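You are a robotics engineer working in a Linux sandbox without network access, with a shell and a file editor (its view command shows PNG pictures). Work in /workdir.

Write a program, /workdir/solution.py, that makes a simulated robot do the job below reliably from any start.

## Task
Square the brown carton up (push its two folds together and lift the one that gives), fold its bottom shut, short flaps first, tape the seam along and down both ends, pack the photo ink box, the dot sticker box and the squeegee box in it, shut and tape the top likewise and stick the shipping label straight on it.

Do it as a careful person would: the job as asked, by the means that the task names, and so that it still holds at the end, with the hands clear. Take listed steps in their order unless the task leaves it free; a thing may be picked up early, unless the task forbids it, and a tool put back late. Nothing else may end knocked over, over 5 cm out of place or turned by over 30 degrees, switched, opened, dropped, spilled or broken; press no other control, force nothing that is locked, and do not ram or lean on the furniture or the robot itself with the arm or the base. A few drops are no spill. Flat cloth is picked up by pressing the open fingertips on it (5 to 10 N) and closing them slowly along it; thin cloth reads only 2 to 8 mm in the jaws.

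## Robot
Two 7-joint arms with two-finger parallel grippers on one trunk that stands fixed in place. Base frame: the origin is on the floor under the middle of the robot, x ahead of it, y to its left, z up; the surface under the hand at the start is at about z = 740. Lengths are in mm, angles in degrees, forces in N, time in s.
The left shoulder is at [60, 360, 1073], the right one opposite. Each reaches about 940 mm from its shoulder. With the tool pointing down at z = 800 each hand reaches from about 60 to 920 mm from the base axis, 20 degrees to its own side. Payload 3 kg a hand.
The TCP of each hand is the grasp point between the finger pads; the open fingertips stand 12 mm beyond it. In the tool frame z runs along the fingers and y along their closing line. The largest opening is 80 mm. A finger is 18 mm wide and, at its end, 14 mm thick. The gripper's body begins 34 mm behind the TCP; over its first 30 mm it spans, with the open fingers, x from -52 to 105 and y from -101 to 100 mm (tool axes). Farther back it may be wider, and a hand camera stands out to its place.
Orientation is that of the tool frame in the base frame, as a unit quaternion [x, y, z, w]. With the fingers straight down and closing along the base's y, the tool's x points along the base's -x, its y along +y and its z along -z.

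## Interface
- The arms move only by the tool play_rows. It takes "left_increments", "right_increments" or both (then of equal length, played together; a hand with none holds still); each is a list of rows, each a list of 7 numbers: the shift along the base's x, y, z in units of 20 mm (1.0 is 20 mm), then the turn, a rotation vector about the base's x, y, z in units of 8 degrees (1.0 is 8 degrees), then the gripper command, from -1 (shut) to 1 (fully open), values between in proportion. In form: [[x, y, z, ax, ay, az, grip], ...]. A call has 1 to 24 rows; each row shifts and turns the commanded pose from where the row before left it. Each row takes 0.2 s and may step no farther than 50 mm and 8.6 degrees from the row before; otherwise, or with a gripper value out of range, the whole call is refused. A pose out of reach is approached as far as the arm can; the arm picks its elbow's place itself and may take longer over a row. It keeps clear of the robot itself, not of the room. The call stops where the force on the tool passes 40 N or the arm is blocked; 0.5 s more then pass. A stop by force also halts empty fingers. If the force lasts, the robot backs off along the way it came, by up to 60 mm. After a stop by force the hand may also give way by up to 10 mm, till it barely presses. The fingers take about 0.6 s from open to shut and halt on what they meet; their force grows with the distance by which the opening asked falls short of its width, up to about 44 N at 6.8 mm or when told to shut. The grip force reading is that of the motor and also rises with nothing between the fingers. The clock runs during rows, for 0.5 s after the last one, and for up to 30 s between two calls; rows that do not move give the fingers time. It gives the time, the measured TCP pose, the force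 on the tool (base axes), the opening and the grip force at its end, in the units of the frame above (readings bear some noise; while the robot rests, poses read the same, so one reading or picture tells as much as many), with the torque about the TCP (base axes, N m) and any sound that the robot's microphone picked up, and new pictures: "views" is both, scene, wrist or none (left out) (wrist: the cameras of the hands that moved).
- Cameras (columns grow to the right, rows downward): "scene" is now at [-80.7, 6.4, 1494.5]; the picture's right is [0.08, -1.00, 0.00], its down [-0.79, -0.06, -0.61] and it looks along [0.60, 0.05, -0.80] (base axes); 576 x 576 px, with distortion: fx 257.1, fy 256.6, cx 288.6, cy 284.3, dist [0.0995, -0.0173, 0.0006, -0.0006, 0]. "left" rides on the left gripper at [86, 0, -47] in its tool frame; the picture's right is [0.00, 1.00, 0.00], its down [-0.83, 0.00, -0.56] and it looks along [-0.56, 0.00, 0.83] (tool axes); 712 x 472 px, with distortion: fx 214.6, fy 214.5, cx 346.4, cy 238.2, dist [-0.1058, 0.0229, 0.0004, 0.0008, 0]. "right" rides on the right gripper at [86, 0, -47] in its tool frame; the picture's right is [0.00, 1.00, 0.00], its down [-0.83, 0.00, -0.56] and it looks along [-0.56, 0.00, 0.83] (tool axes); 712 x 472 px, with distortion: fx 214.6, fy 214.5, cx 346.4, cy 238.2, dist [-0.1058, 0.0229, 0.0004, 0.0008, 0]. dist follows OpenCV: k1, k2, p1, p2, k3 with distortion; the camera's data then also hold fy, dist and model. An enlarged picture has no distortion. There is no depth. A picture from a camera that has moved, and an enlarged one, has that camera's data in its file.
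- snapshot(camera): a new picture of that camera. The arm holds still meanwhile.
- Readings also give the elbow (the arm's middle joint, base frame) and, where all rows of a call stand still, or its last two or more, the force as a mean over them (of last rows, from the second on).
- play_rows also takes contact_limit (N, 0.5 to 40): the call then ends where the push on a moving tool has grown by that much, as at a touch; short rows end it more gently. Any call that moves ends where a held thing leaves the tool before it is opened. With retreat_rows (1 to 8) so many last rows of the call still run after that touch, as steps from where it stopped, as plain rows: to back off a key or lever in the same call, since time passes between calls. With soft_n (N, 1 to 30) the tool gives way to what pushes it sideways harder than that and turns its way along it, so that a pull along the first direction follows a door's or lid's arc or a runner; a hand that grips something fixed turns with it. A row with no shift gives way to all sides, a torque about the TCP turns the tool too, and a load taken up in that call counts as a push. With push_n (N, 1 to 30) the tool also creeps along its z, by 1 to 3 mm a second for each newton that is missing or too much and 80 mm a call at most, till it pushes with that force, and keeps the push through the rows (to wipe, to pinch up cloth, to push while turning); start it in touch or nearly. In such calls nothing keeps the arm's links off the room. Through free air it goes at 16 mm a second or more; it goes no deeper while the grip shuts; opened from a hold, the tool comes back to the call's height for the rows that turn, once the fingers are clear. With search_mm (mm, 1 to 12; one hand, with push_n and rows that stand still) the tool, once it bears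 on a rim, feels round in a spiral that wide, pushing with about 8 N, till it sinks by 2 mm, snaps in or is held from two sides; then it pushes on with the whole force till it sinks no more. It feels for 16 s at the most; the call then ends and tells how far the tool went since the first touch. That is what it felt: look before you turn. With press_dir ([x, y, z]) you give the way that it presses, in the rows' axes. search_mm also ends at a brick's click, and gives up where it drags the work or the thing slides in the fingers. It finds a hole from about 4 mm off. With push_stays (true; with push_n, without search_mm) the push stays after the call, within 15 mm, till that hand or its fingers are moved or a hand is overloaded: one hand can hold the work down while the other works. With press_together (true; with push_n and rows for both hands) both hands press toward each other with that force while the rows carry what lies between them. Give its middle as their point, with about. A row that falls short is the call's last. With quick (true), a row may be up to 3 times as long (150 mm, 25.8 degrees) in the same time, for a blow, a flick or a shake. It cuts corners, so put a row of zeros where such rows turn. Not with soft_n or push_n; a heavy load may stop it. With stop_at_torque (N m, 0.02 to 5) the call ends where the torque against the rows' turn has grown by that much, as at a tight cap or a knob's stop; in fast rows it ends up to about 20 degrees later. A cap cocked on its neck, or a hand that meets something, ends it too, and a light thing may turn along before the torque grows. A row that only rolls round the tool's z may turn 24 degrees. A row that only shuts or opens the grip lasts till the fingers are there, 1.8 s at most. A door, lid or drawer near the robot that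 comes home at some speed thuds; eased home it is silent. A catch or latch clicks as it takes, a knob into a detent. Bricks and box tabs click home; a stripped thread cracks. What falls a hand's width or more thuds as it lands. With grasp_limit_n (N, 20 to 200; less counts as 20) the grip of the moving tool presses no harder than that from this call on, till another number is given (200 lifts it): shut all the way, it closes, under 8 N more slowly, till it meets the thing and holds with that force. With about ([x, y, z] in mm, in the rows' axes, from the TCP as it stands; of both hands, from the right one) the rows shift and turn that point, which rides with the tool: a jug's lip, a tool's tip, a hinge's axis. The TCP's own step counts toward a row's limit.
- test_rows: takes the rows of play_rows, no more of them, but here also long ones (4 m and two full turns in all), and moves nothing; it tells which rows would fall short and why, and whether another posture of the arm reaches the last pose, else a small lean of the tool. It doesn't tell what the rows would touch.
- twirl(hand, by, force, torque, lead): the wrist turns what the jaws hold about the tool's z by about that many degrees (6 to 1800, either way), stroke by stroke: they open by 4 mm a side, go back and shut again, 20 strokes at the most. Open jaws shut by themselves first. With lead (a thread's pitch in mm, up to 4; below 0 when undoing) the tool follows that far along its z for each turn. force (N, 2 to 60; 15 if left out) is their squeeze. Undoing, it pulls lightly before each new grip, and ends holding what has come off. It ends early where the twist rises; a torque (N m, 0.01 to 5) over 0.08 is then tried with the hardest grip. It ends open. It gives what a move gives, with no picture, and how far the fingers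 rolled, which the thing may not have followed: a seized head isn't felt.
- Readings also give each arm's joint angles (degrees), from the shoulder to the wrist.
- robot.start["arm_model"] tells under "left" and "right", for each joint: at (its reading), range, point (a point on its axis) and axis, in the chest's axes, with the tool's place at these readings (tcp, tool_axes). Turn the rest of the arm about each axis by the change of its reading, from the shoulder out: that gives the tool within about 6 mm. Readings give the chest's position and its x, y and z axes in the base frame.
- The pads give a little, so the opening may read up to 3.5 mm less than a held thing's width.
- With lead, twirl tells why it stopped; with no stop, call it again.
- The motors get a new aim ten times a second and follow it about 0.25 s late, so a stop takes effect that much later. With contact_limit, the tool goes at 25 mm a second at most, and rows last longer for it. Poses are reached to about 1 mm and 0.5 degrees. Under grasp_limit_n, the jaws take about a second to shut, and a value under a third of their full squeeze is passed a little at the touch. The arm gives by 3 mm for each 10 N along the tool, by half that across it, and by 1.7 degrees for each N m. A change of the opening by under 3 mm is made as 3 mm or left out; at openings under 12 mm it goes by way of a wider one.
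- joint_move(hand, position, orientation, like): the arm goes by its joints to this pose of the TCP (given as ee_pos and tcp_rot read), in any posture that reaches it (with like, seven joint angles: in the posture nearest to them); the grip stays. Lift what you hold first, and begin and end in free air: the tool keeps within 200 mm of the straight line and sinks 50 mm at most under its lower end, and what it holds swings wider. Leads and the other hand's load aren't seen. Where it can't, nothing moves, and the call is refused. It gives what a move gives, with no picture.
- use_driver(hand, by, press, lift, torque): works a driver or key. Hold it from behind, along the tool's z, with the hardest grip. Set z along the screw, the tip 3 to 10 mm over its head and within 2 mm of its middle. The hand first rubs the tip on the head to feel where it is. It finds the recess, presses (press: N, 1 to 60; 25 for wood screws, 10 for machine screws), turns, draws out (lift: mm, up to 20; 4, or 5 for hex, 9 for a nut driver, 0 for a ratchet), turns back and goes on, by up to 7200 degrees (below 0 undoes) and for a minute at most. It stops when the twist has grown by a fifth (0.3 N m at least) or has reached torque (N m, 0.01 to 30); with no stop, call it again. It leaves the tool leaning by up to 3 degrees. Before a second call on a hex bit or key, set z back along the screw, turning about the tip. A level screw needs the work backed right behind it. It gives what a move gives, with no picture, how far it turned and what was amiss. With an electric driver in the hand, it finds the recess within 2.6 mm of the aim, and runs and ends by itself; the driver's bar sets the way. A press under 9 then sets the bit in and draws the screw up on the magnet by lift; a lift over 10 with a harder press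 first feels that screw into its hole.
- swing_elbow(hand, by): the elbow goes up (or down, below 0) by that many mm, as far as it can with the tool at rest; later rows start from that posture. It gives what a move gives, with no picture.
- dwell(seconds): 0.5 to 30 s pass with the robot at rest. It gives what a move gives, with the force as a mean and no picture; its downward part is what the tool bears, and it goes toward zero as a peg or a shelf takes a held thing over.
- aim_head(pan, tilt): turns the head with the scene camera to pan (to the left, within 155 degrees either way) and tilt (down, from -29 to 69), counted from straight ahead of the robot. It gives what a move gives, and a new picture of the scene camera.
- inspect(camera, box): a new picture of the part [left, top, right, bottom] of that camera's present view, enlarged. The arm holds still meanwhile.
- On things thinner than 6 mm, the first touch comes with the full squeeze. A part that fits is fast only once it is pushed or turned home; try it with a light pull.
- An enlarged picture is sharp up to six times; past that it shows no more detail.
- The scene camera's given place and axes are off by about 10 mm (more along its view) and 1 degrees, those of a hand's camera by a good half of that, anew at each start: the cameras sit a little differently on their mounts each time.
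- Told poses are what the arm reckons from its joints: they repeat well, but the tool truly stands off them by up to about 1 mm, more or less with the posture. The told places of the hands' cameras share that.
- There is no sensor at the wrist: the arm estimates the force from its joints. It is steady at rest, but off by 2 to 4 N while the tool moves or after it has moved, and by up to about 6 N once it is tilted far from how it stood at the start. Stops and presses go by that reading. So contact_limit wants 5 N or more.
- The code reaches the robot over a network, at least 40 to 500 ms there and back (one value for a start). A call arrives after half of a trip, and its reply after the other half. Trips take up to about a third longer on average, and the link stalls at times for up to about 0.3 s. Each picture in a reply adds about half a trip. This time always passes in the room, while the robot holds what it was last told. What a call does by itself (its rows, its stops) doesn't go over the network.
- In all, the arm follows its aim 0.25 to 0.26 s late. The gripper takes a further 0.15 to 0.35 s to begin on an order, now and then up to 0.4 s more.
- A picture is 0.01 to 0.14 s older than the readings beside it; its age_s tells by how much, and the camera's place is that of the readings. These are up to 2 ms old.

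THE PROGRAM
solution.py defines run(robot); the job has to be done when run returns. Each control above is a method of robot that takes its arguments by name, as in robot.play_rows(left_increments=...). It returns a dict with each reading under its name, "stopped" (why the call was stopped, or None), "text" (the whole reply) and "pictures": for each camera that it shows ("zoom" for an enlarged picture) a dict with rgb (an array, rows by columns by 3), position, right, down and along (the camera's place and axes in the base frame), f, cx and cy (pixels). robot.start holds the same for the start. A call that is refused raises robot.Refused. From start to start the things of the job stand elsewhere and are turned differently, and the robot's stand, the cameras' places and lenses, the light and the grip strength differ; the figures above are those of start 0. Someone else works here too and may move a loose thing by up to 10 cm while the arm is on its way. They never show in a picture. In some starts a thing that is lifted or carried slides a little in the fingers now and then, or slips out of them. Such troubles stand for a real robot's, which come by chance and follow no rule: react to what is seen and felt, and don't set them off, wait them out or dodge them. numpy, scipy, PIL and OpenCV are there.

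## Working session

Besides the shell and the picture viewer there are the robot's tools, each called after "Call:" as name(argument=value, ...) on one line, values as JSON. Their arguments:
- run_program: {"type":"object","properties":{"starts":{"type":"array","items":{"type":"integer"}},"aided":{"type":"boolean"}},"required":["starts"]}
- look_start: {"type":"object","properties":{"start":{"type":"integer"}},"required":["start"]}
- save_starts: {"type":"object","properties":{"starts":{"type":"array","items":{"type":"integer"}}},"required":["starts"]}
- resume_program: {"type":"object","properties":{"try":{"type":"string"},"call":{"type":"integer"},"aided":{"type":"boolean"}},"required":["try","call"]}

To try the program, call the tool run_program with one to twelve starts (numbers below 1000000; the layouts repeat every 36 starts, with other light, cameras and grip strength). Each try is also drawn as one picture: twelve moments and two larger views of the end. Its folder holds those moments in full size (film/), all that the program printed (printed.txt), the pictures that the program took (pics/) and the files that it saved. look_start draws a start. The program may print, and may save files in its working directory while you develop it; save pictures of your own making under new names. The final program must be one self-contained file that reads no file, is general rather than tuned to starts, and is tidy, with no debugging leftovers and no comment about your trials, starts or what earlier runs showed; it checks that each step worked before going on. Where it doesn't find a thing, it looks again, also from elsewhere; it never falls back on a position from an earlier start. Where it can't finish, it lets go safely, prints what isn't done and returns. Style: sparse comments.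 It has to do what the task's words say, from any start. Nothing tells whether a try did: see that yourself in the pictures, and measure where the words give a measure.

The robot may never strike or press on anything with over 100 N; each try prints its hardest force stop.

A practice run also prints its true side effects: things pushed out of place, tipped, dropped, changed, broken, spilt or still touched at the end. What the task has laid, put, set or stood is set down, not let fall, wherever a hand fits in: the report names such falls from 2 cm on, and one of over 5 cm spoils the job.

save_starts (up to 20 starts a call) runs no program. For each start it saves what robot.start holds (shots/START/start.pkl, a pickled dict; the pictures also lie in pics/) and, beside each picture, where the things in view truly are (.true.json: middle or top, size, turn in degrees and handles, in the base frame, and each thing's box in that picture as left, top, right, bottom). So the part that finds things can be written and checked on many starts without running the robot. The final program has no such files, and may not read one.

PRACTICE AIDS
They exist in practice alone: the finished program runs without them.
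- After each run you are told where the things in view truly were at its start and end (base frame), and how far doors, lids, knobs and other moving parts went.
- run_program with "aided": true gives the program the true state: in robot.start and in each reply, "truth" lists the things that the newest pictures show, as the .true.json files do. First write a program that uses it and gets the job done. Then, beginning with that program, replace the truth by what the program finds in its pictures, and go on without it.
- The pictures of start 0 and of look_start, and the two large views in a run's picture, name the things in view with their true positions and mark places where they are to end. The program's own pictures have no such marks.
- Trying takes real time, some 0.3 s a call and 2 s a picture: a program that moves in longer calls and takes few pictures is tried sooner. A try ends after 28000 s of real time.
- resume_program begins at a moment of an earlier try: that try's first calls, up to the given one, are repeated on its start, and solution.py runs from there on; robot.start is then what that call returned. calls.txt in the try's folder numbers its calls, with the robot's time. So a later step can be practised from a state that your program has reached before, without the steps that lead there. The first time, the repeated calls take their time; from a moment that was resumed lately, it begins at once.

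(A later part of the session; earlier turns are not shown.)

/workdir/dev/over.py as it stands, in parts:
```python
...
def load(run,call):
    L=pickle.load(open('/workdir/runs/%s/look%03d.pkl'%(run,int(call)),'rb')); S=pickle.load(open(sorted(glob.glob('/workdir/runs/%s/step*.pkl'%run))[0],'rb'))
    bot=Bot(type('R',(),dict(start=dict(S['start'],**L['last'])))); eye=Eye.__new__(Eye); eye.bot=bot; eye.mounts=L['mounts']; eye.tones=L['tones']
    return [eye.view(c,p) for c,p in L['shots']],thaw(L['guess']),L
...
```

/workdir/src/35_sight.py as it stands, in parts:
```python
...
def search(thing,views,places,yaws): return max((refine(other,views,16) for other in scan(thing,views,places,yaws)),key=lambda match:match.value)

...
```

```bash
cd /workdir; cat src/20_things.py; cat dev/harness.py; cat dev/build.py
```

```text
# --- Things ---
CARD=3.5
ITEMS={'photo ink box':(105,42,42),'dot sticker box':(58,56,38),'squeegee box':(90,54,24)}
SIZES={**ITEMS,'label feeder':(120,118,75)}
PAINT=dict(zip(ITEMS,('teal','purple','orange')))
LABEL_HEIGHT=75

class Thing:
    """A camera sees a thing as convex parts, each a colour and its corners. SPREAD is how unsure each of its numbers is."""
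    SPREAD=vec(30,30,10)
    PERIOD=360
    def vary(self,by): self.middle,self.yaw=self.middle+vec(by[0],by[1],0),self.yaw+by[2]
    def like(self,**changes):
        other=copy.deepcopy(self); vars(other).update(changes)
        return other
    def near(self,other,mm=12,degrees=6): return norm(self.middle-other.middle)<mm and abs(wrap(self.yaw-other.yaw))<degrees

class Block(Thing):
    """A box that stands on the table, or on something of the given height."""
    PERIOD=180
    def __init__(self,name,middle,yaw,base=0): self.name,self.middle,self.yaw,self.base,self.size=name,on_table(middle),yaw,base,vec(*SIZES[name])
    def box(self): return Box(self.middle+Z*(self.base+self.size[2]/2),spin(self.yaw),self.size/2)
    def boxes(self): return [self.box()]
    def faces(self):
        """The box as it may have come to rest."""
        sizes=sorted(self.size,reverse=True)
        return [self]+[self.like(size=vec(*sizes[:i],*sizes[i+1:],sizes[i])) for i in range(3) if abs(sizes[i]-self.size[2])>4]
    def parts(self): return [(PAINT[self.name],self.box().corners())]
    def outline(self): return self.box().surface()

class Label(Thing):
    name='label'
    PERIOD=180
    def __init__(self,middle,yaw): self.middle,self.yaw=middle,yaw
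    def parts(self): return [('white',Box(self.middle,spin(self.yaw),(38.3,57.5,0)).corners())]

class Feeder(Block):
    PERIOD=360
    def faces(self): return [self]
    def boxes(self): return [self.box(),Box(self.middle-heading(self.yaw+90)*70+Z*(LABEL_HEIGHT-8),spin(self.yaw),(39,14,9))]
    def parts(self):
        back=heading(self.yaw+90); body=Box(self.middle+back*4.5+Z*36.7,spin(self.yaw),(59.3,53.5,36.7))
        return [('dark',body.corners())]+Label(self.middle-back*25.8+Z*LABEL_HEIGHT,self.yaw).parts()

class Carton(Thing):
    """Lying, its middle is that of the wall it lies on. The flaps are the upper ones: left, right, far, near."""
    name='carton'
    SPREAD=vec(30,30,10,8,4,4,4,4)
    PERIOD=180
    def __init__(self,middle,yaw,stance='lying',skew=2,flaps=(0,0,0,0)): self.middle,self.yaw,self.stance,self.skew,self.flaps=on_table(middle),yaw,stance,skew,vec(*flaps)
    @property
    def left(self): return -heading(self.yaw)
    @property
    def far(self): return heading(self.yaw+90)
    @property
    def top(self): return 178.75 if self.stance=='inverted' else 104.75
    @property
    def ceiling(self): return TABLE+50+(160*sin(self.skew) if self.stance=='lying' else self.top+75*cos(self.flaps).max())
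    def at(self,along,across,up=0): return self.middle+self.left*along+self.far*across+Z*(self.top+up)
    def bulk(self): return Box(self.middle+Z*self.top/2,spin(self.yaw),(110,80,self.top/2))
    def outline(self):
        """Points round its foot."""
        side=-self.left*cos(self.skew)+self.far*sin(self.skew)
        if self.stance=='lying': return self.middle-self.left*75+shell((-180,-126,0),(180,126,10),20)@spin(self.yaw).T
        return self.middle+shell((-108,-78,0),(108,78,10),20)@np.array([self.left,side,Z])
    def vary(self,by):
        super().vary(by)
        if self.skew>10: self.skew+=by[3]
        if self.stance!='lying': self.flaps=self.flaps+by[4:]
    def parts(self):
        parts=[('card',plate.corners()) for plate in self.plates()]
        if self.stance=='upright': parts.append(('card',Box(self.middle+Z*3.5,spin(self.yaw),(103,77,3.4)).corners()))
        return parts
    def plates(self):
        u,v,up,base=-self.left,self.far,Z,self.middle+Z*(self.top-52.5)
        if self.stance=='lying':
            v,up=Z,-self.far; base=self.middle+u*75*cos(self.skew)+Z*(75*sin(self.skew)+CARD)
        side=u*cos(self.skew)+v*sin(self.skew); out=u*sin(self.skew)-v*cos(self.skew); plates=[]
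        walls=[(-105*u-1.3*out,-out,side,76,72.4,0),(105*u+1.3*out,out,side,76,72.4,0),(75*side+1.75*v,v,u,106,102.4,1.75),(-75*side-1.75*v,-v,u,106,102.4,1.75)]
        for (offset,normal,edge,half,flap_half,lift),angle in zip(walls,self.flaps):
            plates.append(Box(base+offset,np.column_stack([normal,edge,up]),(1.75,half,50.75)))
            along=up*cos(angle)-normal*sin(angle); length=37.3+lift/2
            plates.append(Box(base+offset+up*(49+lift)+along*length,np.column_stack([np.cross(edge,along),edge,along]),(1.75,flap_half,length)))
            if self.stance!='upright': plates.append(Box(base+offset-up*(49+lift+length),np.column_stack([normal,edge,up]),(1.75,flap_half,length)))
        return plates

class Gun(Thing):
    """The tape gun. Its x runs from the middle of the handle toward the roller, and z is up where it lies as it should."""
    name='tape gun'
    ROLLER=vec(235,-33,0)
    ROLL=vec(130,26.6,-0.5)
    GRIP=vec(35,0,0),lean(vec(1,0,0),30)
    END=vec(-38,0,0)
    height,tilt=29,np.eye(3)
    def __init__(self,middle,yaw): self.middle,self.yaw=on_table(middle),yaw
    def pose(self): return self.middle+Z*self.height,spin(self.yaw)@self.tilt
    def at(self,points): return self.pose()[0]+points@self.pose()[1].T
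    def faces(self):
        """The gun as it may have come to rest: on either side, or on the edge of its roll."""
        rests=(29,0,0),(23,180,0),(31,-90,21.6)
        return [self.like(height=height,tilt=turn((0,-1,0),pitch)@turn((1,0,0),roll),SPREAD=vec(30,30,10,1.5,1.5,1.5)) for height,roll,pitch in rests]
    def vary(self,by):
        super().vary(by)
        if len(by)>3: self.height,self.tilt=self.height+by[3],Rotation.from_rotvec((by[4],by[5],0),degrees=True).as_matrix()@self.tilt
    def parts(self):
        handle=Box(vec(5.5,0,-0.5),np.eye(3),(64.5,10.2,14.5)).corners(); hub=disc(Gun.ROLL+Z*24*np.sign(self.tilt[2,2]+0.5),36.8,0)
        return [('red',self.at(handle)),('red',self.at(hub)),('tape',self.at(disc(Gun.ROLL,54.3,24)))]
    def boxes(self):
        parts=(Gun.ROLL,(55,55,29)),((0,0,0),(60,12,17)),((160,-20,0),(90,28,29))
        return [Box(self.at(vec(*middle)),self.pose()[1],half) for middle,half in parts]
    def outline(self): return np.vstack([box.surface() for box in self.boxes()])
    def grasp(self,along=35,tilt=30,camera_low=True,roll=0,up=0):
        axis=heading(self.yaw)
        return self.at(vec(along,0,0))+Z*up,turn(axis,roll)@lean(axis,tilt,camera_low),60

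class HeldGun(Gun):
    """The gun in the jaws, where it can slide and turn. The grip is the hand's place and axes in the gun's frame."""
    SPREAD=vec(6,4,4)
    def __init__(self,hand,grip): self.hand,self.grip=hand,grip
    def vary(self,by): self.grip=self.grip[0]+vec(by[0],0,by[1]),turn(vec(0,1,0),by[2])@self.grip[1]
    def pose(self):
        axes=self.hand[1]@self.grip[1].T
        return self.hand[0]-axes@self.grip[0],axes

import json,pickle,time,copy,traceback
T00=time.time()
def note(*a):
    with open('dev.txt','a') as f: print(*a,file=f)
def rr(v,n=0): return np.round(np.asarray(v,float),n).tolist() if n else np.round(np.asarray(v,float)).astype(int).tolist()
def things(r):
    t=r.get('truth',[]); t=t['things'] if isinstance(t,dict) else t
    return {x['name']:x for x in t}
class Count:
    def __init__(s,r,n): s.r=r; s.n=n; s.start=r.start; s.Refused=r.Refused; s.truth={}; s.fresh={}
    def __getattr__(s,k):
        f=getattr(s.r,k)
        def g(**kw):
            try: x=f(**kw)
            except s.Refused as e: note(s.n,k,'REFUSED',e); raise
            s.n+=1; s.fresh.update(things(x) if x.get('pictures') else {})
            if 'left_ee_pos' in x:
                hs=[h for h in HANDS if h+'_increments' in kw or kw.get('hand')==h]
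                who=[q.name+':%d'%q.lineno for q in traceback.extract_stack() if q.name in STAGE_NAMES][-1:]
                note(s.n,k[:4],'t%.0f'%x['t'],*who,*['%s%s e%s F%s M%s w%.1f q%s'%(h[0],rr(x[h+'_ee_pos']),rr(x[h+'_ee_pos']-(vec(*kw['position']) if 'position' in kw else s.bot.aim[h][0]),1),rr(x[h+'_wrist_force']),rr(x[h+'_torque'],2),x[h+'_grip_width'],rr(x[h+'_joint angles'])) for h in hs],x.get('heard',''),x['stopped'] or '')
            return x
        return g
def true_carton(T,k):
    """Best effort reading of the truth into a copy of the carton."""
    k=copy.deepcopy(k); g=lambda n:T.get('brown carton '+n); c=T.get('brown carton')
    if g('left wall'): k.skew=g('left wall')['now']
    elif g('back wall'): k.skew=180-g('back wall')['now']
    sk=k.skew
    if c: k.yaw+=wrap(c['yaw']-k.yaw,180)
    u,v=-k.left,k.far
    if k.stance=='lying':
        if c: k.middle=on_table(c['centre'])
        return k
    sg=1 if k.stance=='inverted' else -1
    if sg<0: k.skew=180-sk
    side=75*(u*cos(k.skew)+v*sin(k.skew))+1.75*v; est=[]
    if c: est.append(on_table(c['centre'])+sg*side)
    if g('back wall'): est.append(on_table(g('back wall')['centre'])-sg*side)
    if est: k.middle=np.mean(est,0)
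    end='bottom' if sg>0 else 'top'
    for i,n in enumerate(('left','right','back','front') if sg>0 else ('left','right','front','back')):
        if g('%s %s flap'%(n,end)): k.flaps[i]=g('%s %s flap'%(n,end))['now']
    return k
def say(k): return '%s %s yaw%.1f sk%.0f %s'%(k.stance[:3],rr(k.middle[:2],1),k.yaw,k.skew,rr(k.flaps))
def fill(job,L):
    job.corner=vec(*L['corner']); job.along,job.back=heading(-45),heading(45); job.carton=Carton(L['carton'],L['carton'][2])
    for n,a in zip(SIZES,('ink','dot','squeegee','feeder')): job.blocks[n]=(Feeder if a=='feeder' else Block)(n,L[a],L[a][2])
    job.gun=Gun(job.corner+vec(622,-399,0),50); furnish(job)
def furnish(job):
    keep=table_corner; globals()['table_corner']=lambda v:(job.corner,bearing(job.along)); job.find_table(None); globals()['table_corner']=keep
def true_thing(T,x):
    if isinstance(x,Carton): return true_carton(T,x)
    x=x.like(); t=T.get('red tape gun' if isinstance(x,Gun) else 'shipping label' if isinstance(x,Label) else x.name)
    if t: x.middle=vec(*t['centre']) if isinstance(x,Label) else on_table(t['handles'][0] if isinstance(x,Gun) else t['centre']); x.yaw+=wrap(t['yaw']-x.yaw,x.PERIOD); x.tilt=t['tilt']; return x
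STEPS=['drag','tidy','open_up','stand','square','fold_short','fold_long','take_gun','tape','park_gun','check_tape','flip','flare','pack_all','fold_short','slide_top','fold_long','take_gun','tape','park_gun','check_tape','label','return_gun']
FINE=set(STEPS)-{'pack_all','slide_top'}|{'pack','survey','recover','slide'}
STAGE_NAMES=FINE|{'pick','move_gun','restage','roll','stroke','set_down','let_go','tour','lay_gun','lay_strip'}
def pack_all(job):
    for name in ITEMS: job.pack(name)
Job.pack_all=pack_all
Job.slide_top=lambda j:j.slide(j.taping_place('upright',j.carton.flaps))
def project(pic,P):
    P=np.asarray(P,float); d=P-np.array(pic['position']); w=d@np.array(pic['along'])
    x,y=d@np.array(pic['right'])/w,d@np.array(pic['down'])/w
    k1,k2=pic.get('dist',np.zeros(5))[:2]; r=x*x+y*y; g=1+k1*r+k2*r*r
    return np.stack([pic['f']*x*g+pic['cx'],pic['f']*y*g+pic['cy']],-1)
def thaw(v):
    if isinstance(v,dict) and '_c' in v: c=globals()[v['_c']]; o=c.__new__(c); o.__dict__.update(copy.deepcopy({a:b for a,b in v.items() if a!='_c'})); return o
    return {a:thaw(b) for a,b in v.items()} if isinstance(v,dict) else v
def freeze(v):
    if isinstance(v,Thing): return dict(copy.deepcopy(v.__dict__),_c=type(v).__name__)
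    return {a:freeze(b) for a,b in v.items()} if isinstance(v,dict) else v
def stage(): return ([q.name for q in traceback.extract_stack() if q.name in STAGE_NAMES] or ['?'])[-1]
def versus(T,x):
    if not T or isinstance(x,HeldGun): return ''
    t=true_thing(T,x)
    if t is None: return 'no truth'
    e='err%s %.1f'%(rr(((x.middle-t.middle)@spin(t.yaw))[:2],1),wrap(x.yaw-t.yaw,180))
    return e+(' sk%.0f fl%s tilt%s'%(x.skew-t.skew,rr(x.flaps-t.flaps),T.get('brown carton',{}).get('tilt')) if isinstance(x,Carton) else ' tilt%s'%t.tilt)
def dev_run(robot,resume=None,stop=None,then=None,only=None):
    """resume: (run folder, call number of a checkpoint); stop: (fine step, count)"""
    S=pickle.load(open('/workdir/runs/%s/step%03d.pkl'%resume,'rb')) if resume else None
    r=Count(robot,S['n'] if S else 0); G=globals()
    if S: r.start=dict(S['start'],**{a:v for a,v in (r.start if 'left_ee_pos' in r.start else r.dwell(seconds=0.5)).items() if a!='pictures'})
    start=S['start'] if S else {a:r.start[a] for a in ('arm_model','chest position','pictures')}; start['pictures']={'scene':start['pictures']['scene']}
    state=dict(top=S['top'] if S else 0,done=list(S['done']) if S else [],skip=list(S['done']) if S else [],count={})
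    view0=Eye.view
    def view(s,camera,picture):
        v=view0(s,camera,picture); v.raw=picture; v.last={a:x for a,x in s.bot.last.items() if a not in('pictures','truth')}; return v
    Eye.view=view
    def dump(tag,V,guess=None):
        pickle.dump(dict(tag=tag,shots=[(v.camera,v.raw) for v in V],truth=r.fresh,guess=freeze(guess),last=V[0].last,mounts=job.eye.mounts,tones=job.eye.tones),open('look%03d.pkl'%r.n,'wb')); return V
    views0=Eye.views
    def views(s,thing,*a): r.fresh={}; return dump(stage(),views0(s,thing,*a),thing)
    Eye.views=views; tour0=Job.tour
    def tour(s):
        r.fresh={}
        for V in tour0(s): yield dump('tour',V)
    Job.tour=tour; locate0=locate
    def located(thing,V):
        m=locate0(thing,V); x=m.thing
        note('   look',r.n,say(x) if isinstance(x,Carton) else '%s %s yaw%.1f'%(x.name,rr(x.middle[:2],1),x.yaw),'moved',rr((x.middle-thing.middle)[:2]),rr(x.yaw-thing.yaw),'| %d/%d %s'%(m.agree,m.belied,'sure' if m.sure else 'WRONG' if m.wrong else 'UNSURE'),versus(r.fresh,x)); return m
    G['locate']=located; seek0=Job.seek
    def seek(s,shapes,V):
        x=seek0(s,shapes,V); note('   seek',shapes[0].name,x and (say(x) if isinstance(x,Carton) else rr(np.r_[x.middle[:2],x.yaw,getattr(x,'size',[])]),versus(r.fresh,x))); return x
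    Job.seek=seek; grip0=Job.look_at_grip
    def look_at_grip(s):
        grip0(s); p,R,_=s.bot.pose('right'); t=r.fresh.get('red tape gun'); m,A=HeldGun((p,R),s.grip).pose()
        note('   grip',rr(s.grip[0],1),'turn %.1f'%Rotation.from_matrix(s.grip[1]@Gun.GRIP[1].T).as_rotvec(degrees=True)[1],*(['true handle',rr((vec(*t['handles'][0])-m)@A,1),'centre',rr((vec(*t['centre'])-m)@A,1)] if t else []))
    Job.look_at_grip=look_at_grip
    for fn in ('shares','area_within'):
        def logged(*a,f=G[fn],fn=fn):
            x=f(*a); x=list(x) if fn=='shares' else x; note('  ',fn,rr(x,2)); return x
        G[fn]=logged
    job=Job(r); bot=r.bot=job.bot; enter=bot.enter
    def loud(plan): plan and note('   plan %.0f'%plan.score,plan.order,*['%s:%s%.0f'%(h[0],'g' if w.glide else 'j' if h in plan.entry else '-',w.score) for h,w in plan.ways.items()]); enter(plan)
    bot.enter=loud
    if S:
        job.__dict__.update(thaw(S['job'])); job.gun_rest=job.gun_rest or job.gun_home and job.gun.like(); bot.aim=S['aim']; bot.arm['right'].load=S['load']; job.eye.tones=S['tones']; furnish(job)
        for c,m in S['mounts'].items(): job.eye.mounts[c][:]=m
    class Stop(BaseException): pass
    def checkpoint():
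        try: checkpoint0()
        except Exception as e: note('NO CHECKPOINT',repr(e))
    def checkpoint0():
        pickle.dump(dict(n=r.n,start=start,top=state['top'],done=state['done'],aim=bot.aim,last={a:x for a,x in bot.last.items() if a not in('pictures','truth')},load=bot.arm['right'].load,mounts=job.eye.mounts,tones=job.eye.tones,job=freeze({a:v for a,v in job.__dict__.items() if a not in FINE|{'bot','eye','steps','views'}})),open('step%03d.pkl'%r.n,'wb'))
    def wrap_step(name):
        f=getattr(job,name)
        def g(*a):
            if name in state['skip']: state['skip'].remove(name); return
            state['skip']=[]
            if name=='recover': state['done']=[]; checkpoint()
            try: f(*a)
            except Exception as t:
                if not isinstance(t,Trouble): note('   EXC',traceback.format_exc()); print('EXC',end=' ')
                note('   TROUBLE',r.n,name,t); print('[%d %s]'%(r.n,name),end=' '); raise
            state['done'].append(name); checkpoint(); note('==',name,*a,'call',r.n,'real %.0f'%(time.time()-T00),say(job.carton) if job.carton else '')
            if name=='survey': note('   survey',*['%s %s;'%(x.name[:6],versus(r.fresh,x)) for x in (job.carton,job.gun,*job.blocks.values())],rr(job.corner),'%.1f'%bearing(job.along))
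            state['count'][name]=state['count'].get(name,0)+1
            if stop==(name,state['count'][name]): raise Stop
        setattr(job,name,g)
    for name in FINE: wrap_step(name)
    def top(i,f):
        def g(): f(); state.update(top=i+1,done=[],skip=[])
        return g
    steps=[(n,top(i,f)) for i,(n,f) in enumerate(job.steps())][state['top']:]; job.steps=lambda:steps
    G['Job']=lambda robot:job
    try: only(job) if only else main(r)
    except Stop: pass
    except Exception as e: print('CRASH',repr(e),[(q.name,q.lineno) for q in traceback.extract_tb(e.__traceback__)][1:])
    if then: then(job)
    try:
        x=robot.snapshot(camera='scene'); T=things(x); json.dump(T,open('end.json','w'))
        robot.aim_head(pan=150,tilt=-29)
    except Exception as e: note('END',repr(e))
    print('t',bot.last['t'],'real %.0f'%(time.time()-T00))
main=run
import sys,glob,py_compile
src=''.join(open(f).read() for f in sorted(glob.glob('/workdir/src/*.py')))+open('/workdir/dev/harness.py').read()+''.join(open('/workdir/dev/'+f).read() for f in sys.argv[2:])
open('/workdir/solution.py','w').write(src+'\ndef run(robot): dev_run(robot,%s)\n'%(sys.argv[1] if len(sys.argv)>1 else ''))
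py_compile.compile('/workdir/solution.py',doraise=True); print('built')
```

```bash
cd /workdir; ls runs/084_start297/pics | grep png | tr '\n' ' '; sed -n 150,260p runs/084_start297/calls.txt | tr '\n' ';'; cat dev/mont.py; python3 -c "
import json;L=json.load(open('dev/layouts.json'));print(L[9])"
```

```text
000_left.png 000_right.png 000_scene.png 003_zoom.png 004_zoom.png 006_left.png 007_right.png 011_left.png 015_right.png 019_right.png 022_zoom.png 023_left.png 024_right.png 026_zoom.png 027_left.png 028_right.png 033_zoom.png 034_left.png 035_right.png 039_zoom.png 040_left.png 041_right.png 049_zoom.png 050_left.png 051_right.png 058_zoom.png 059_left.png 060_right.png 062_zoom.png 063_left.png 064_right.png 079_zoom.png 080_left.png 081_right.png 086_zoom.png 087_left.png 088_right.png 091_zoom.png 092_left.png 093_right.png 102_zoom.png 103_zoom.png 104_left.png 105_right.png 108_zoom.png 109_left.png 110_right.png 112_zoom.png 113_left.png 114_right.png 118_zoom.png 120_left.png 121_right.png 125_zoom.png 126_left.png 127_right.png 133_zoom.png 134_left.png 135_right.png 141_zoom.png 142_left.png 143_right.png 145_zoom.png 146_left.png 147_right.png 161_zoom.png 162_left.png 163_right.png 170_zoom.png 171_zoom.png 172_left.png 173_right.png 177_zoom.png 178_left.png 179_right.png 181_zoom.png 182_left.png 183_right.png 187_zoom.png 188_left.png 189_right.png 194_zoom.png 195_left.png 196_right.png 203_zoom.png 204_left.png 205_right.png 212_zoom.png 213_zoom.png 214_left.png 215_right.png 217_zoom.png 218_left.png 219_right.png 221_zoom.png 222_left.png 223_right.png 228_zoom.png 229_left.png 230_right.png 234_zoom.png 235_left.png 236_right.png 242_zoom.png 243_left.png 244_right.png 249_zoom.png 250_left.png 251_right.png 257_zoom.png 258_left.png 259_right.png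 266_zoom.png 267_zoom.png 268_left.png 269_right.png 271_zoom.png 272_left.png 274_right.png 276_zoom.png 277_left.png 278_right.png 282_zoom.png 283_left.png 284_right.png 150 245.2 s joint_move;151 248.2 s play_rows;152 248.3 s inspect;153 248.5 s snapshot;154 248.7 s snapshot;155 250.5 s play_rows;156 250.5 s inspect;157 250.7 s snapshot;158 250.9 s snapshot;159 253.1 s play_rows;160 255.0 s play_rows;161 256.2 s play_rows;162 256.3 s inspect;163 256.5 s snapshot;164 256.7 s snapshot;165 268.1 s play_rows;166 273.5 s play_rows;167 276.3 s play_rows;168 276.4 s inspect;169 276.6 s snapshot;170 276.8 s snapshot;171 278.4 s play_rows;172 280.2 s play_rows;173 281.4 s play_rows;174 283.7 s play_rows;175 285.3 s play_rows;176 285.4 s inspect;177 285.6 s snapshot;178 285.8 s snapshot;179 295.0 s play_rows;180 297.0 s play_rows;181 303.6 s play_rows;182 304.4 s play_rows;183 305.1 s play_rows;184 305.2 s inspect;185 305.4 s inspect;186 305.6 s snapshot;187 305.8 s snapshot;188 314.7 s play_rows;189 314.7 s inspect;190 315.0 s snapshot;191 315.2 s snapshot;192 317.0 s play_rows;193 317.1 s inspect;194 317.3 s snapshot;195 317.4 s snapshot;196 319.6 s play_rows;197 321.4 s play_rows;198 322.5 s play_rows;199 322.6 s inspect;200 322.8 s snapshot;201 323.0 s snapshot;202 334.7 s play_rows;203 338.5 s play_rows;204 338.5 s inspect;205 338.7 s snapshot;206 338.9 s snapshot;207 340.3 s play_rows;208 342.1 s play_rows;209 343.7 s play_rows;210 345.5 s play_rows;211 347.1 s play_rows;212 347.1 s inspect;213 347.3 s snapshot;214 347.5 s snapshot;215 358.5 s play_rows;216 364.0 s play_rows;217 364.8 s play_rows;218 364.9 s inspect;219 365.1 s snapshot;220 365.3 s snapshot;221 367.0 s play_rows;222 368.8 s play_rows;223 369.9 s play_rows;224 371.7 s play_rows;225 373.3 s play_rows;226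 373.4 s inspect;227 373.6 s snapshot;228 373.8 s snapshot;229 382.5 s play_rows;230 384.5 s play_rows;231 391.0 s play_rows;232 391.8 s play_rows;233 392.6 s play_rows;234 392.6 s inspect;235 392.8 s inspect;236 393.0 s snapshot;237 393.2 s snapshot;238 402.5 s play_rows;239 402.5 s inspect;240 402.9 s snapshot;241 403.1 s snapshot;242 404.9 s play_rows;243 405.0 s inspect;244 405.2 s snapshot;245 405.5 s snapshot;246 407.8 s play_rows;247 409.0 s play_rows;248 410.2 s play_rows;249 410.2 s inspect;250 410.4 s snapshot;251 410.7 s snapshot;252 421.9 s play_rows;253 423.9 s play_rows;254 429.2 s play_rows;255 429.9 s play_rows;import sys,glob
from PIL import Image, ImageDraw
# mont.py cols width files...
cols=int(sys.argv[1]); w=int(sys.argv[2]); fs=[f for a in sys.argv[3:] for f in sorted(glob.glob(a))]
ims=[Image.open(f).convert('RGB') for f in fs]
ims=[i.resize((w,int(i.height*w/i.width)),Image.LANCZOS) for i in ims]
rows=[ims[i:i+cols] for i in range(0,len(ims),cols)]
H=[max(i.height for i in r) for r in rows]
W=Image.new('RGB',(cols*w,sum(H))); y=0;k=0
for r,h in zip(rows,H):
    for j,i in enumerate(r):
        W.paste(i,(j*w,y)); ImageDraw.Draw(W).text((j*w+3,y+3),fs[k].split('/')[-1],fill=(255,255,0)); k+=1
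    y+=h
W.save('/workdir/pics/m.png'); print(W.size,len(fs))
{'corner': [346.4306781186548, -23.29067811865474, 740.0], 'carton': [657.0, -140.0, -48.0], 'ink': [499.0, -35.0, -75.0], 'dot': [592.0, 29.0, 93.0], 'squeegee': [781.0, 81.0, 50.0], 'feeder': [663.0, 137.0, -41.0], 'label': [646.0, 117.0, -41.0]}
```

```bash
cd /workdir; P=runs/084_start297/pics; python3 dev/mont.py 4 480 $P/003_zoom.png $P/033_zoom.png $P/049_zoom.png $P/079_zoom.png $P/091_zoom.png $P/102_zoom.png $P/133_zoom.png $P/161_zoom.png $P/170_zoom.png $P/203_zoom.png $P/212_zoom.png $P/266_zoom.png
```

```text
(1920, 1440) 12
```

View /workdir/pics/m.png

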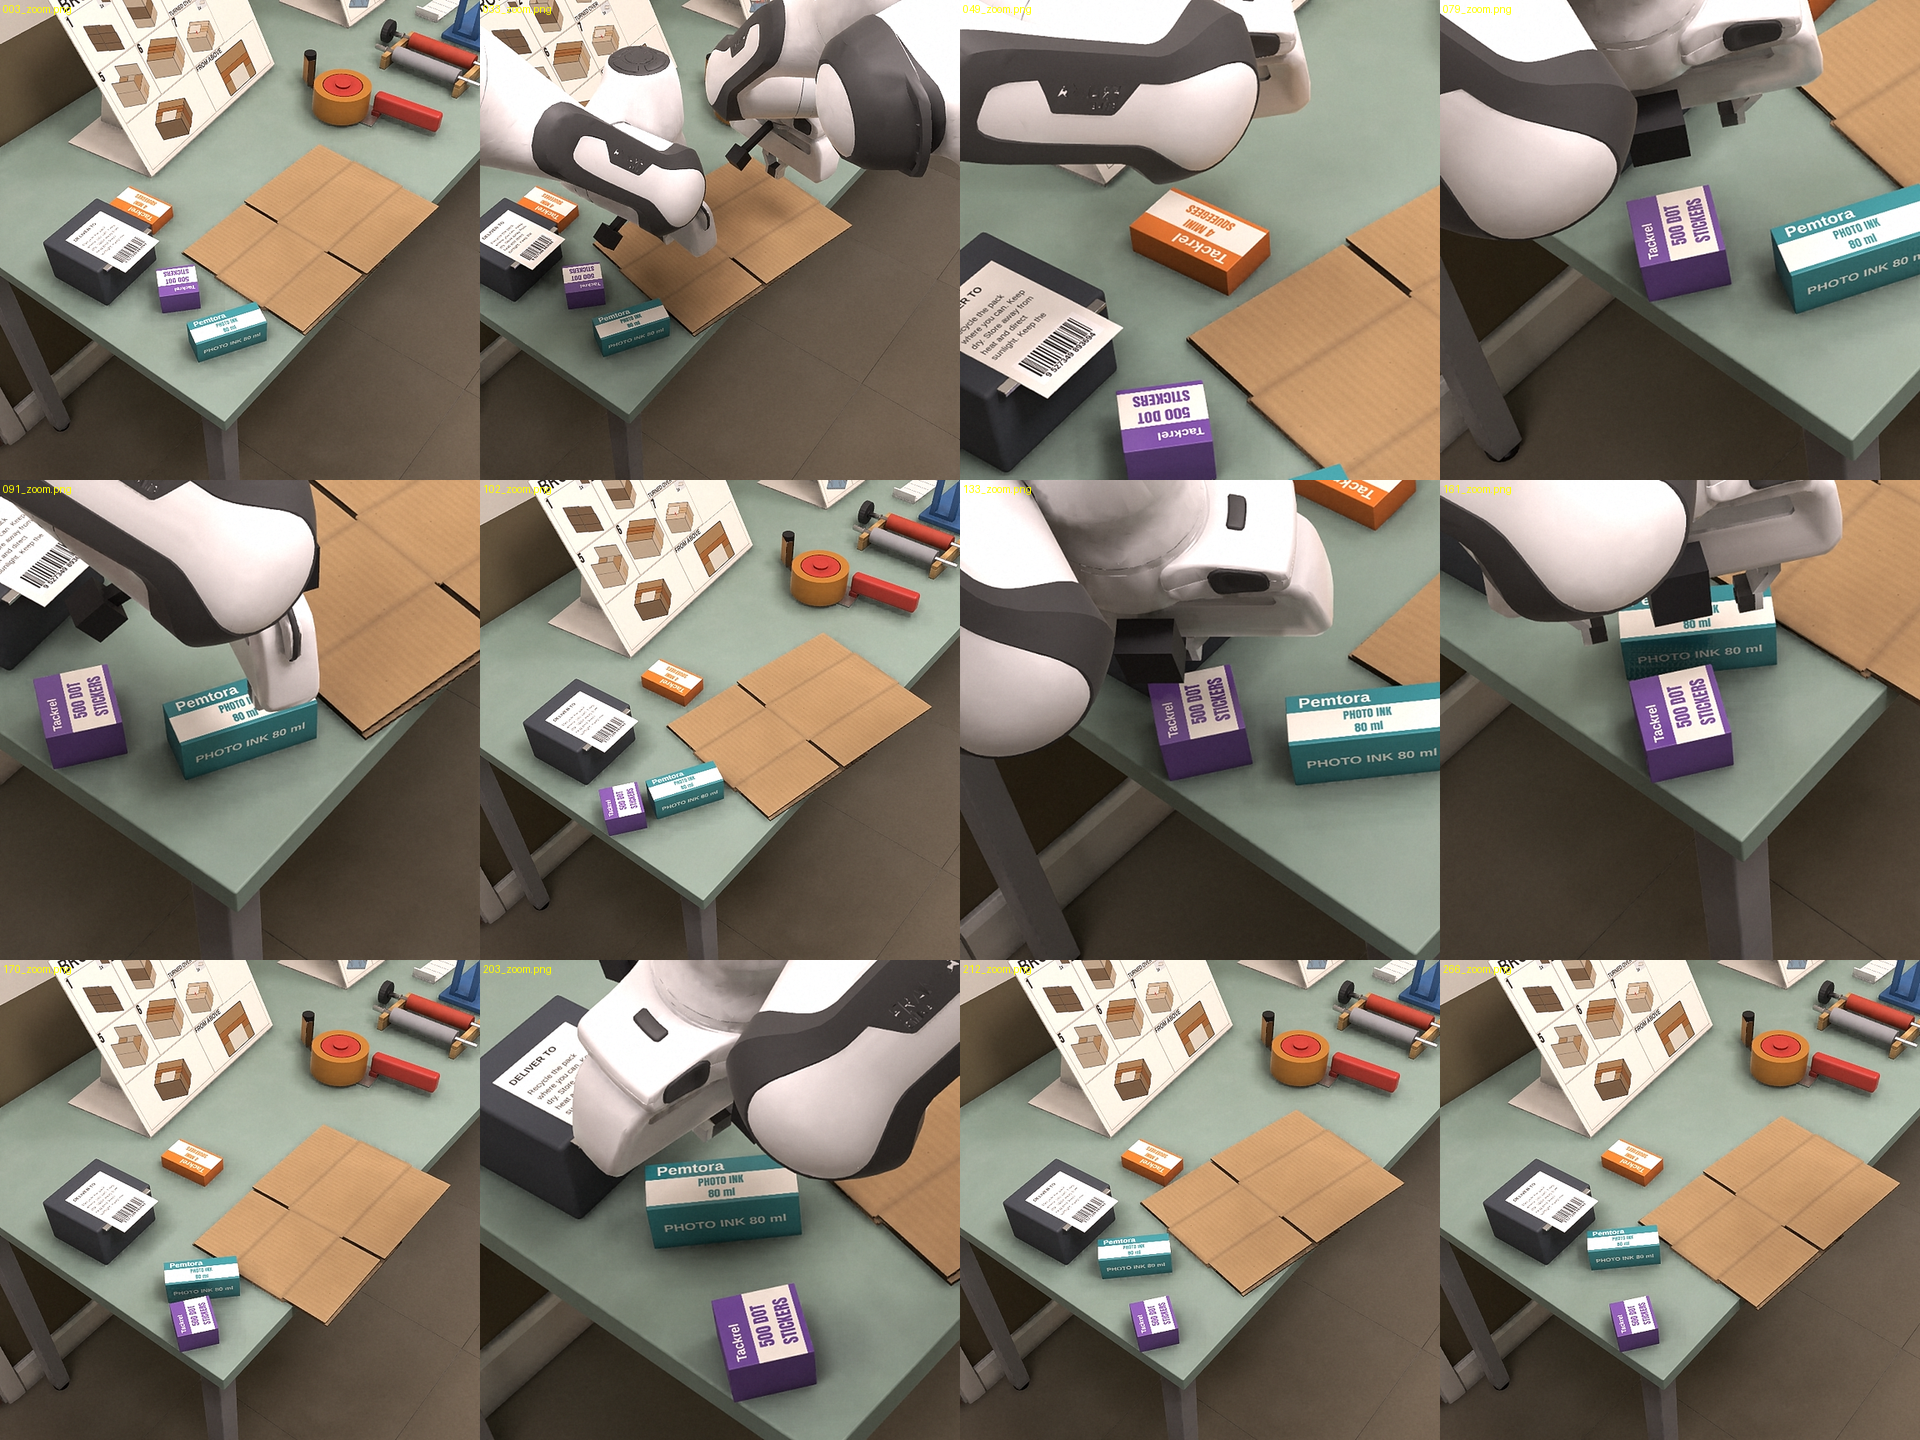

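```bash
cd /workdir; ls runs/084_start291/film; ls runs/084_start291/pics | grep png | tail -12; cat src/70_label.py
```

```text
00_0s.png
01_21s.png
02_75s.png
03_104s.png
04_134s.png
05_197s.png
06_249s.png
07_348s.png
08_453s.png
09_557s.png
10_766s.png
11_826s.png
543_zoom.png
544_left.png
545_right.png
575_zoom.png
576_left.png
577_right.png
578_zoom.png
579_left.png
580_right.png
581_zoom.png
582_left.png
583_right.png

    # --- Labelling ---
    def make_room(self,feeder):
        """Slides the carton out of the way of the hand that fetches the label."""
        k=self.carton; passing=[feeder_hand(feeder,1,x,z,40) for x,z in ((-20,0),(16,0),(-25,72))]
        def steps(c): return [clamp_hands(c.middle+Z*70,c.yaw,180,-46,-30),dict(left=lay_hand(c,1,39,12),right=dab_hand(c,-42,0))]
        for _ in range(3):
            if clearance(passing,[k.bulk()])>8: return
            spot=k.middle-self.corner
            self.slide(self.choose((spot@self.along+50,spot@self.back),lambda middle:k.like(middle=middle),steps,passing=passing))
        raise Trouble('the carton is in the way of the label')
    def bare_shares(self,feeder,views):
        """How much of the label's place on the feeder shows dark, by view."""
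        points=[feeder.middle+spin(feeder.yaw)@vec(x,y,LABEL_HEIGHT) for x in range(-30,31,10) for y in range(-35,26,10)]
        return shares(views,np.array(points),Z,lambda tone:tone[:,2]<-0.5)
    def label(self):
        """Peels the label off the feeder by its free end, lays it along the near top flap, far end first, and presses it down."""
        k=self.carton; bot=self.bot; feeder=self.blocks['label feeder']; self.look(feeder)
        expect(min(self.bare_shares(feeder,self.views),default=0)<0.45,'there is no label on the feeder'); self.make_room(feeder)
        def fetch(*where): return dict(left=feeder_hand(feeder,*where))
        def lay(*where): return dict(left=lay_hand(k,*where))
        def press(*where): return dict(right=dab_hand(k,*where))
        def path(side):
            carry=[fetch(side,16,0),fetch(side,-40,170),lay(side,60,130),lay(side,39,12),press(-42,0),lay(side,160,120),press(42,0)]
            return [{**fetch(side,-20,0,40),**press(-120,120)}]+carry
        sides=[side for side in (1,-1) if side>0 or clearance([feeder_hand(feeder,side,-20,0,40)],[k.bulk()])>8]
        side=bot.best([(path(side),side) for side in sides],self.ceiling)[1]
        self.hover(feeder,lambda:path(side))
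        bot.go(fetch(side,16,0,40),step=10); bot.go(fetch(side,16,5),hold=3)
        for x,z in ((12,12),(4,24),(-6,42),(-25,72)): bot.go(fetch(side,x,z),step=8)
        bot.go(fetch(side,-40,170),step=20)
        expect(bot.width('left')>0.15 or max(self.bare_shares(feeder,self.eye.views(feeder)),default=1)>0.45,'the label has stayed on the feeder')
        bot.go(lay(side,60,130),step=30,swing=6); self.look(k)
        for where in ((20,100,40),(8,78,40),(14,66,40),(26,45,40),(36,25,42),(39,14,45)): bot.go(lay(side,*where),step=8)
        bot.go(press(-28,12)); bot.go(press(-28,-4),step=6)
        bot.go(lay(side,39,22,45,16),hold=2); bot.go(lay(side,80,24,45,16),step=6); bot.go(lay(side,160,120,45,16))
        for last,along in zip((-28,-10,8,26,42),(-10,8,26,42,-43)):
            bot.go(press(last,12)); bot.go(press(along,12)); bot.go(press(along,-4),step=6)
        bot.go(press(-43,20)); bot.go(press(-68,110)); self.look(k)
        label=Label(k.at(0,-36),k.yaw+90); match=locate(label,self.eye.views(label,60))
        expect(match.sure and match.thing.near(label,25,6),'the label is not straight on the carton')
```

```bash
cd /workdir; cat > dev/ends.py <<'E'
import sys,glob,cv2,numpy as np
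# ends.py run -> pics/m.png: the last zoom of each try
tiles=[]
for d in sorted(glob.glob('/workdir/runs/%s_start*'%sys.argv[1])):
    f=sorted(glob.glob(d+'/pics/*_zoom.png'))[-int(sys.argv[2]) if len(sys.argv)>2 else -2]
    im=cv2.resize(cv2.imread(f),(400,400),interpolation=cv2.INTER_AREA); cv2.putText(im,d[-3:]+' '+f[-12:-9],(4,16),0,0.55,(0,0,255),2); tiles.append(im)
while len(tiles)%4: tiles.append(tiles[0]*0)
cv2.imwrite('/workdir/pics/m.png',np.vstack([np.hstack(tiles[i:i+4]) for i in range(0,len(tiles),4)]))
E
python3 dev/ends.py 084 3
```

```text
(no output)
```

View /workdir/pics/m.png

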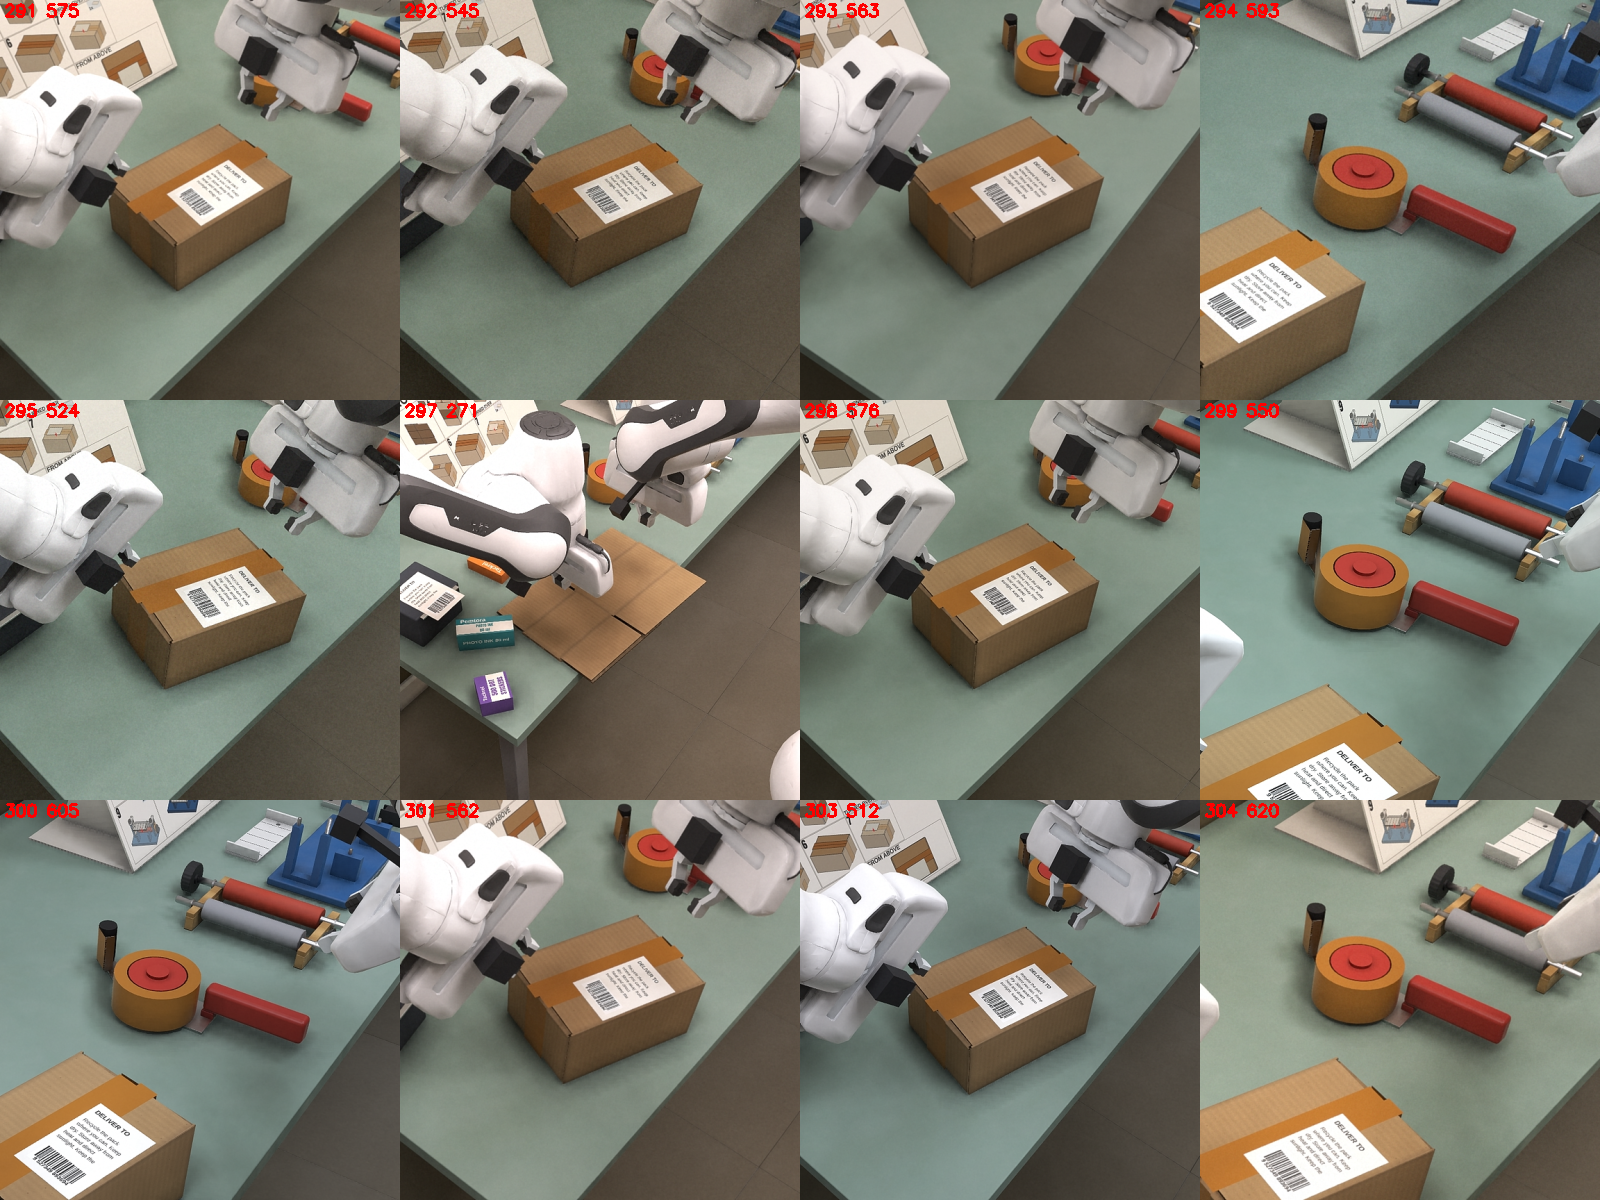

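```bash
cd /workdir; python3 - <<'E'
import glob,re,numpy as np
for f in sorted(glob.glob('runs/0[6-8]*/dev.txt')):
    last=''
    for l in open(f):
        m=re.match(r'\d+ \w+ t\d+ (\w+):',l)
        if m: last=m.group(1)
        m=re.search(r'look (\d+) (.*) moved \[(-?\d+), (-?\d+)\] (-?\d+)',l)
        if m and np.hypot(int(m.group(3)),int(m.group(4)))>25 and last not in ('stroke',): print(f[5:-8],last,l.strip()[:120])
E
```

```text
069_start104 pack look 250 photo ink box [380.1, -92.8] yaw123.4 moved [-54, 0] 1 | 72/0 sure err[0.1, -0.2] 0.4 tilt0
077_start115 drag look 104 photo ink box [338.4, -33.1] yaw36.4 moved [-27, -27] 0 | 92/0 sure err[-0.5, 0.2] 0.4 tilt0
077_start115 drag look 123 photo ink box [365.7, -5.5] yaw36.6 moved [27, 28] 0 | 44/0 sure err[0.1, 0.6] -0.4 tilt0
079_start161 pack look 274 dot sticker box [507.4, 18.2] yaw134.0 moved [-28, 17] 4 | 125/0 sure err[-0.8, 0.3] 0.0 tilt0
080_start188 fold_short look 391 upr [521.4, -207.2] yaw-54.7 sk92 [-76, -61, -62, -58] moved [-71, 101] -1 | 284/0 sure err[0.7, 0.6] 0.3 sk-0 
080_start188 fold_short look 410 upr [451.5, -105.3] yaw-55.8 sk92 [-74, -60, -62, -58] moved [-70, 102] -1 | 266/0 sure err[0.5, 0.2] 0.2 sk-1 
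080_start198 check_tape look 180 inv [630.3, -90.2] yaw-50.1 sk87 [90, 90, 92, 90] moved [31, 22] 9 | 250/0 sure err[0.8, -0.2] -0.1 sk-0 fl[0, 
081_start203 label look 492 upr [620.1, -107.7] yaw-98.5 sk93 [90, 90, 87, 90] moved [4, 94] -35 | 182/0 sure err[-0.7, -0.5] 0.5 sk1 fl[25
```

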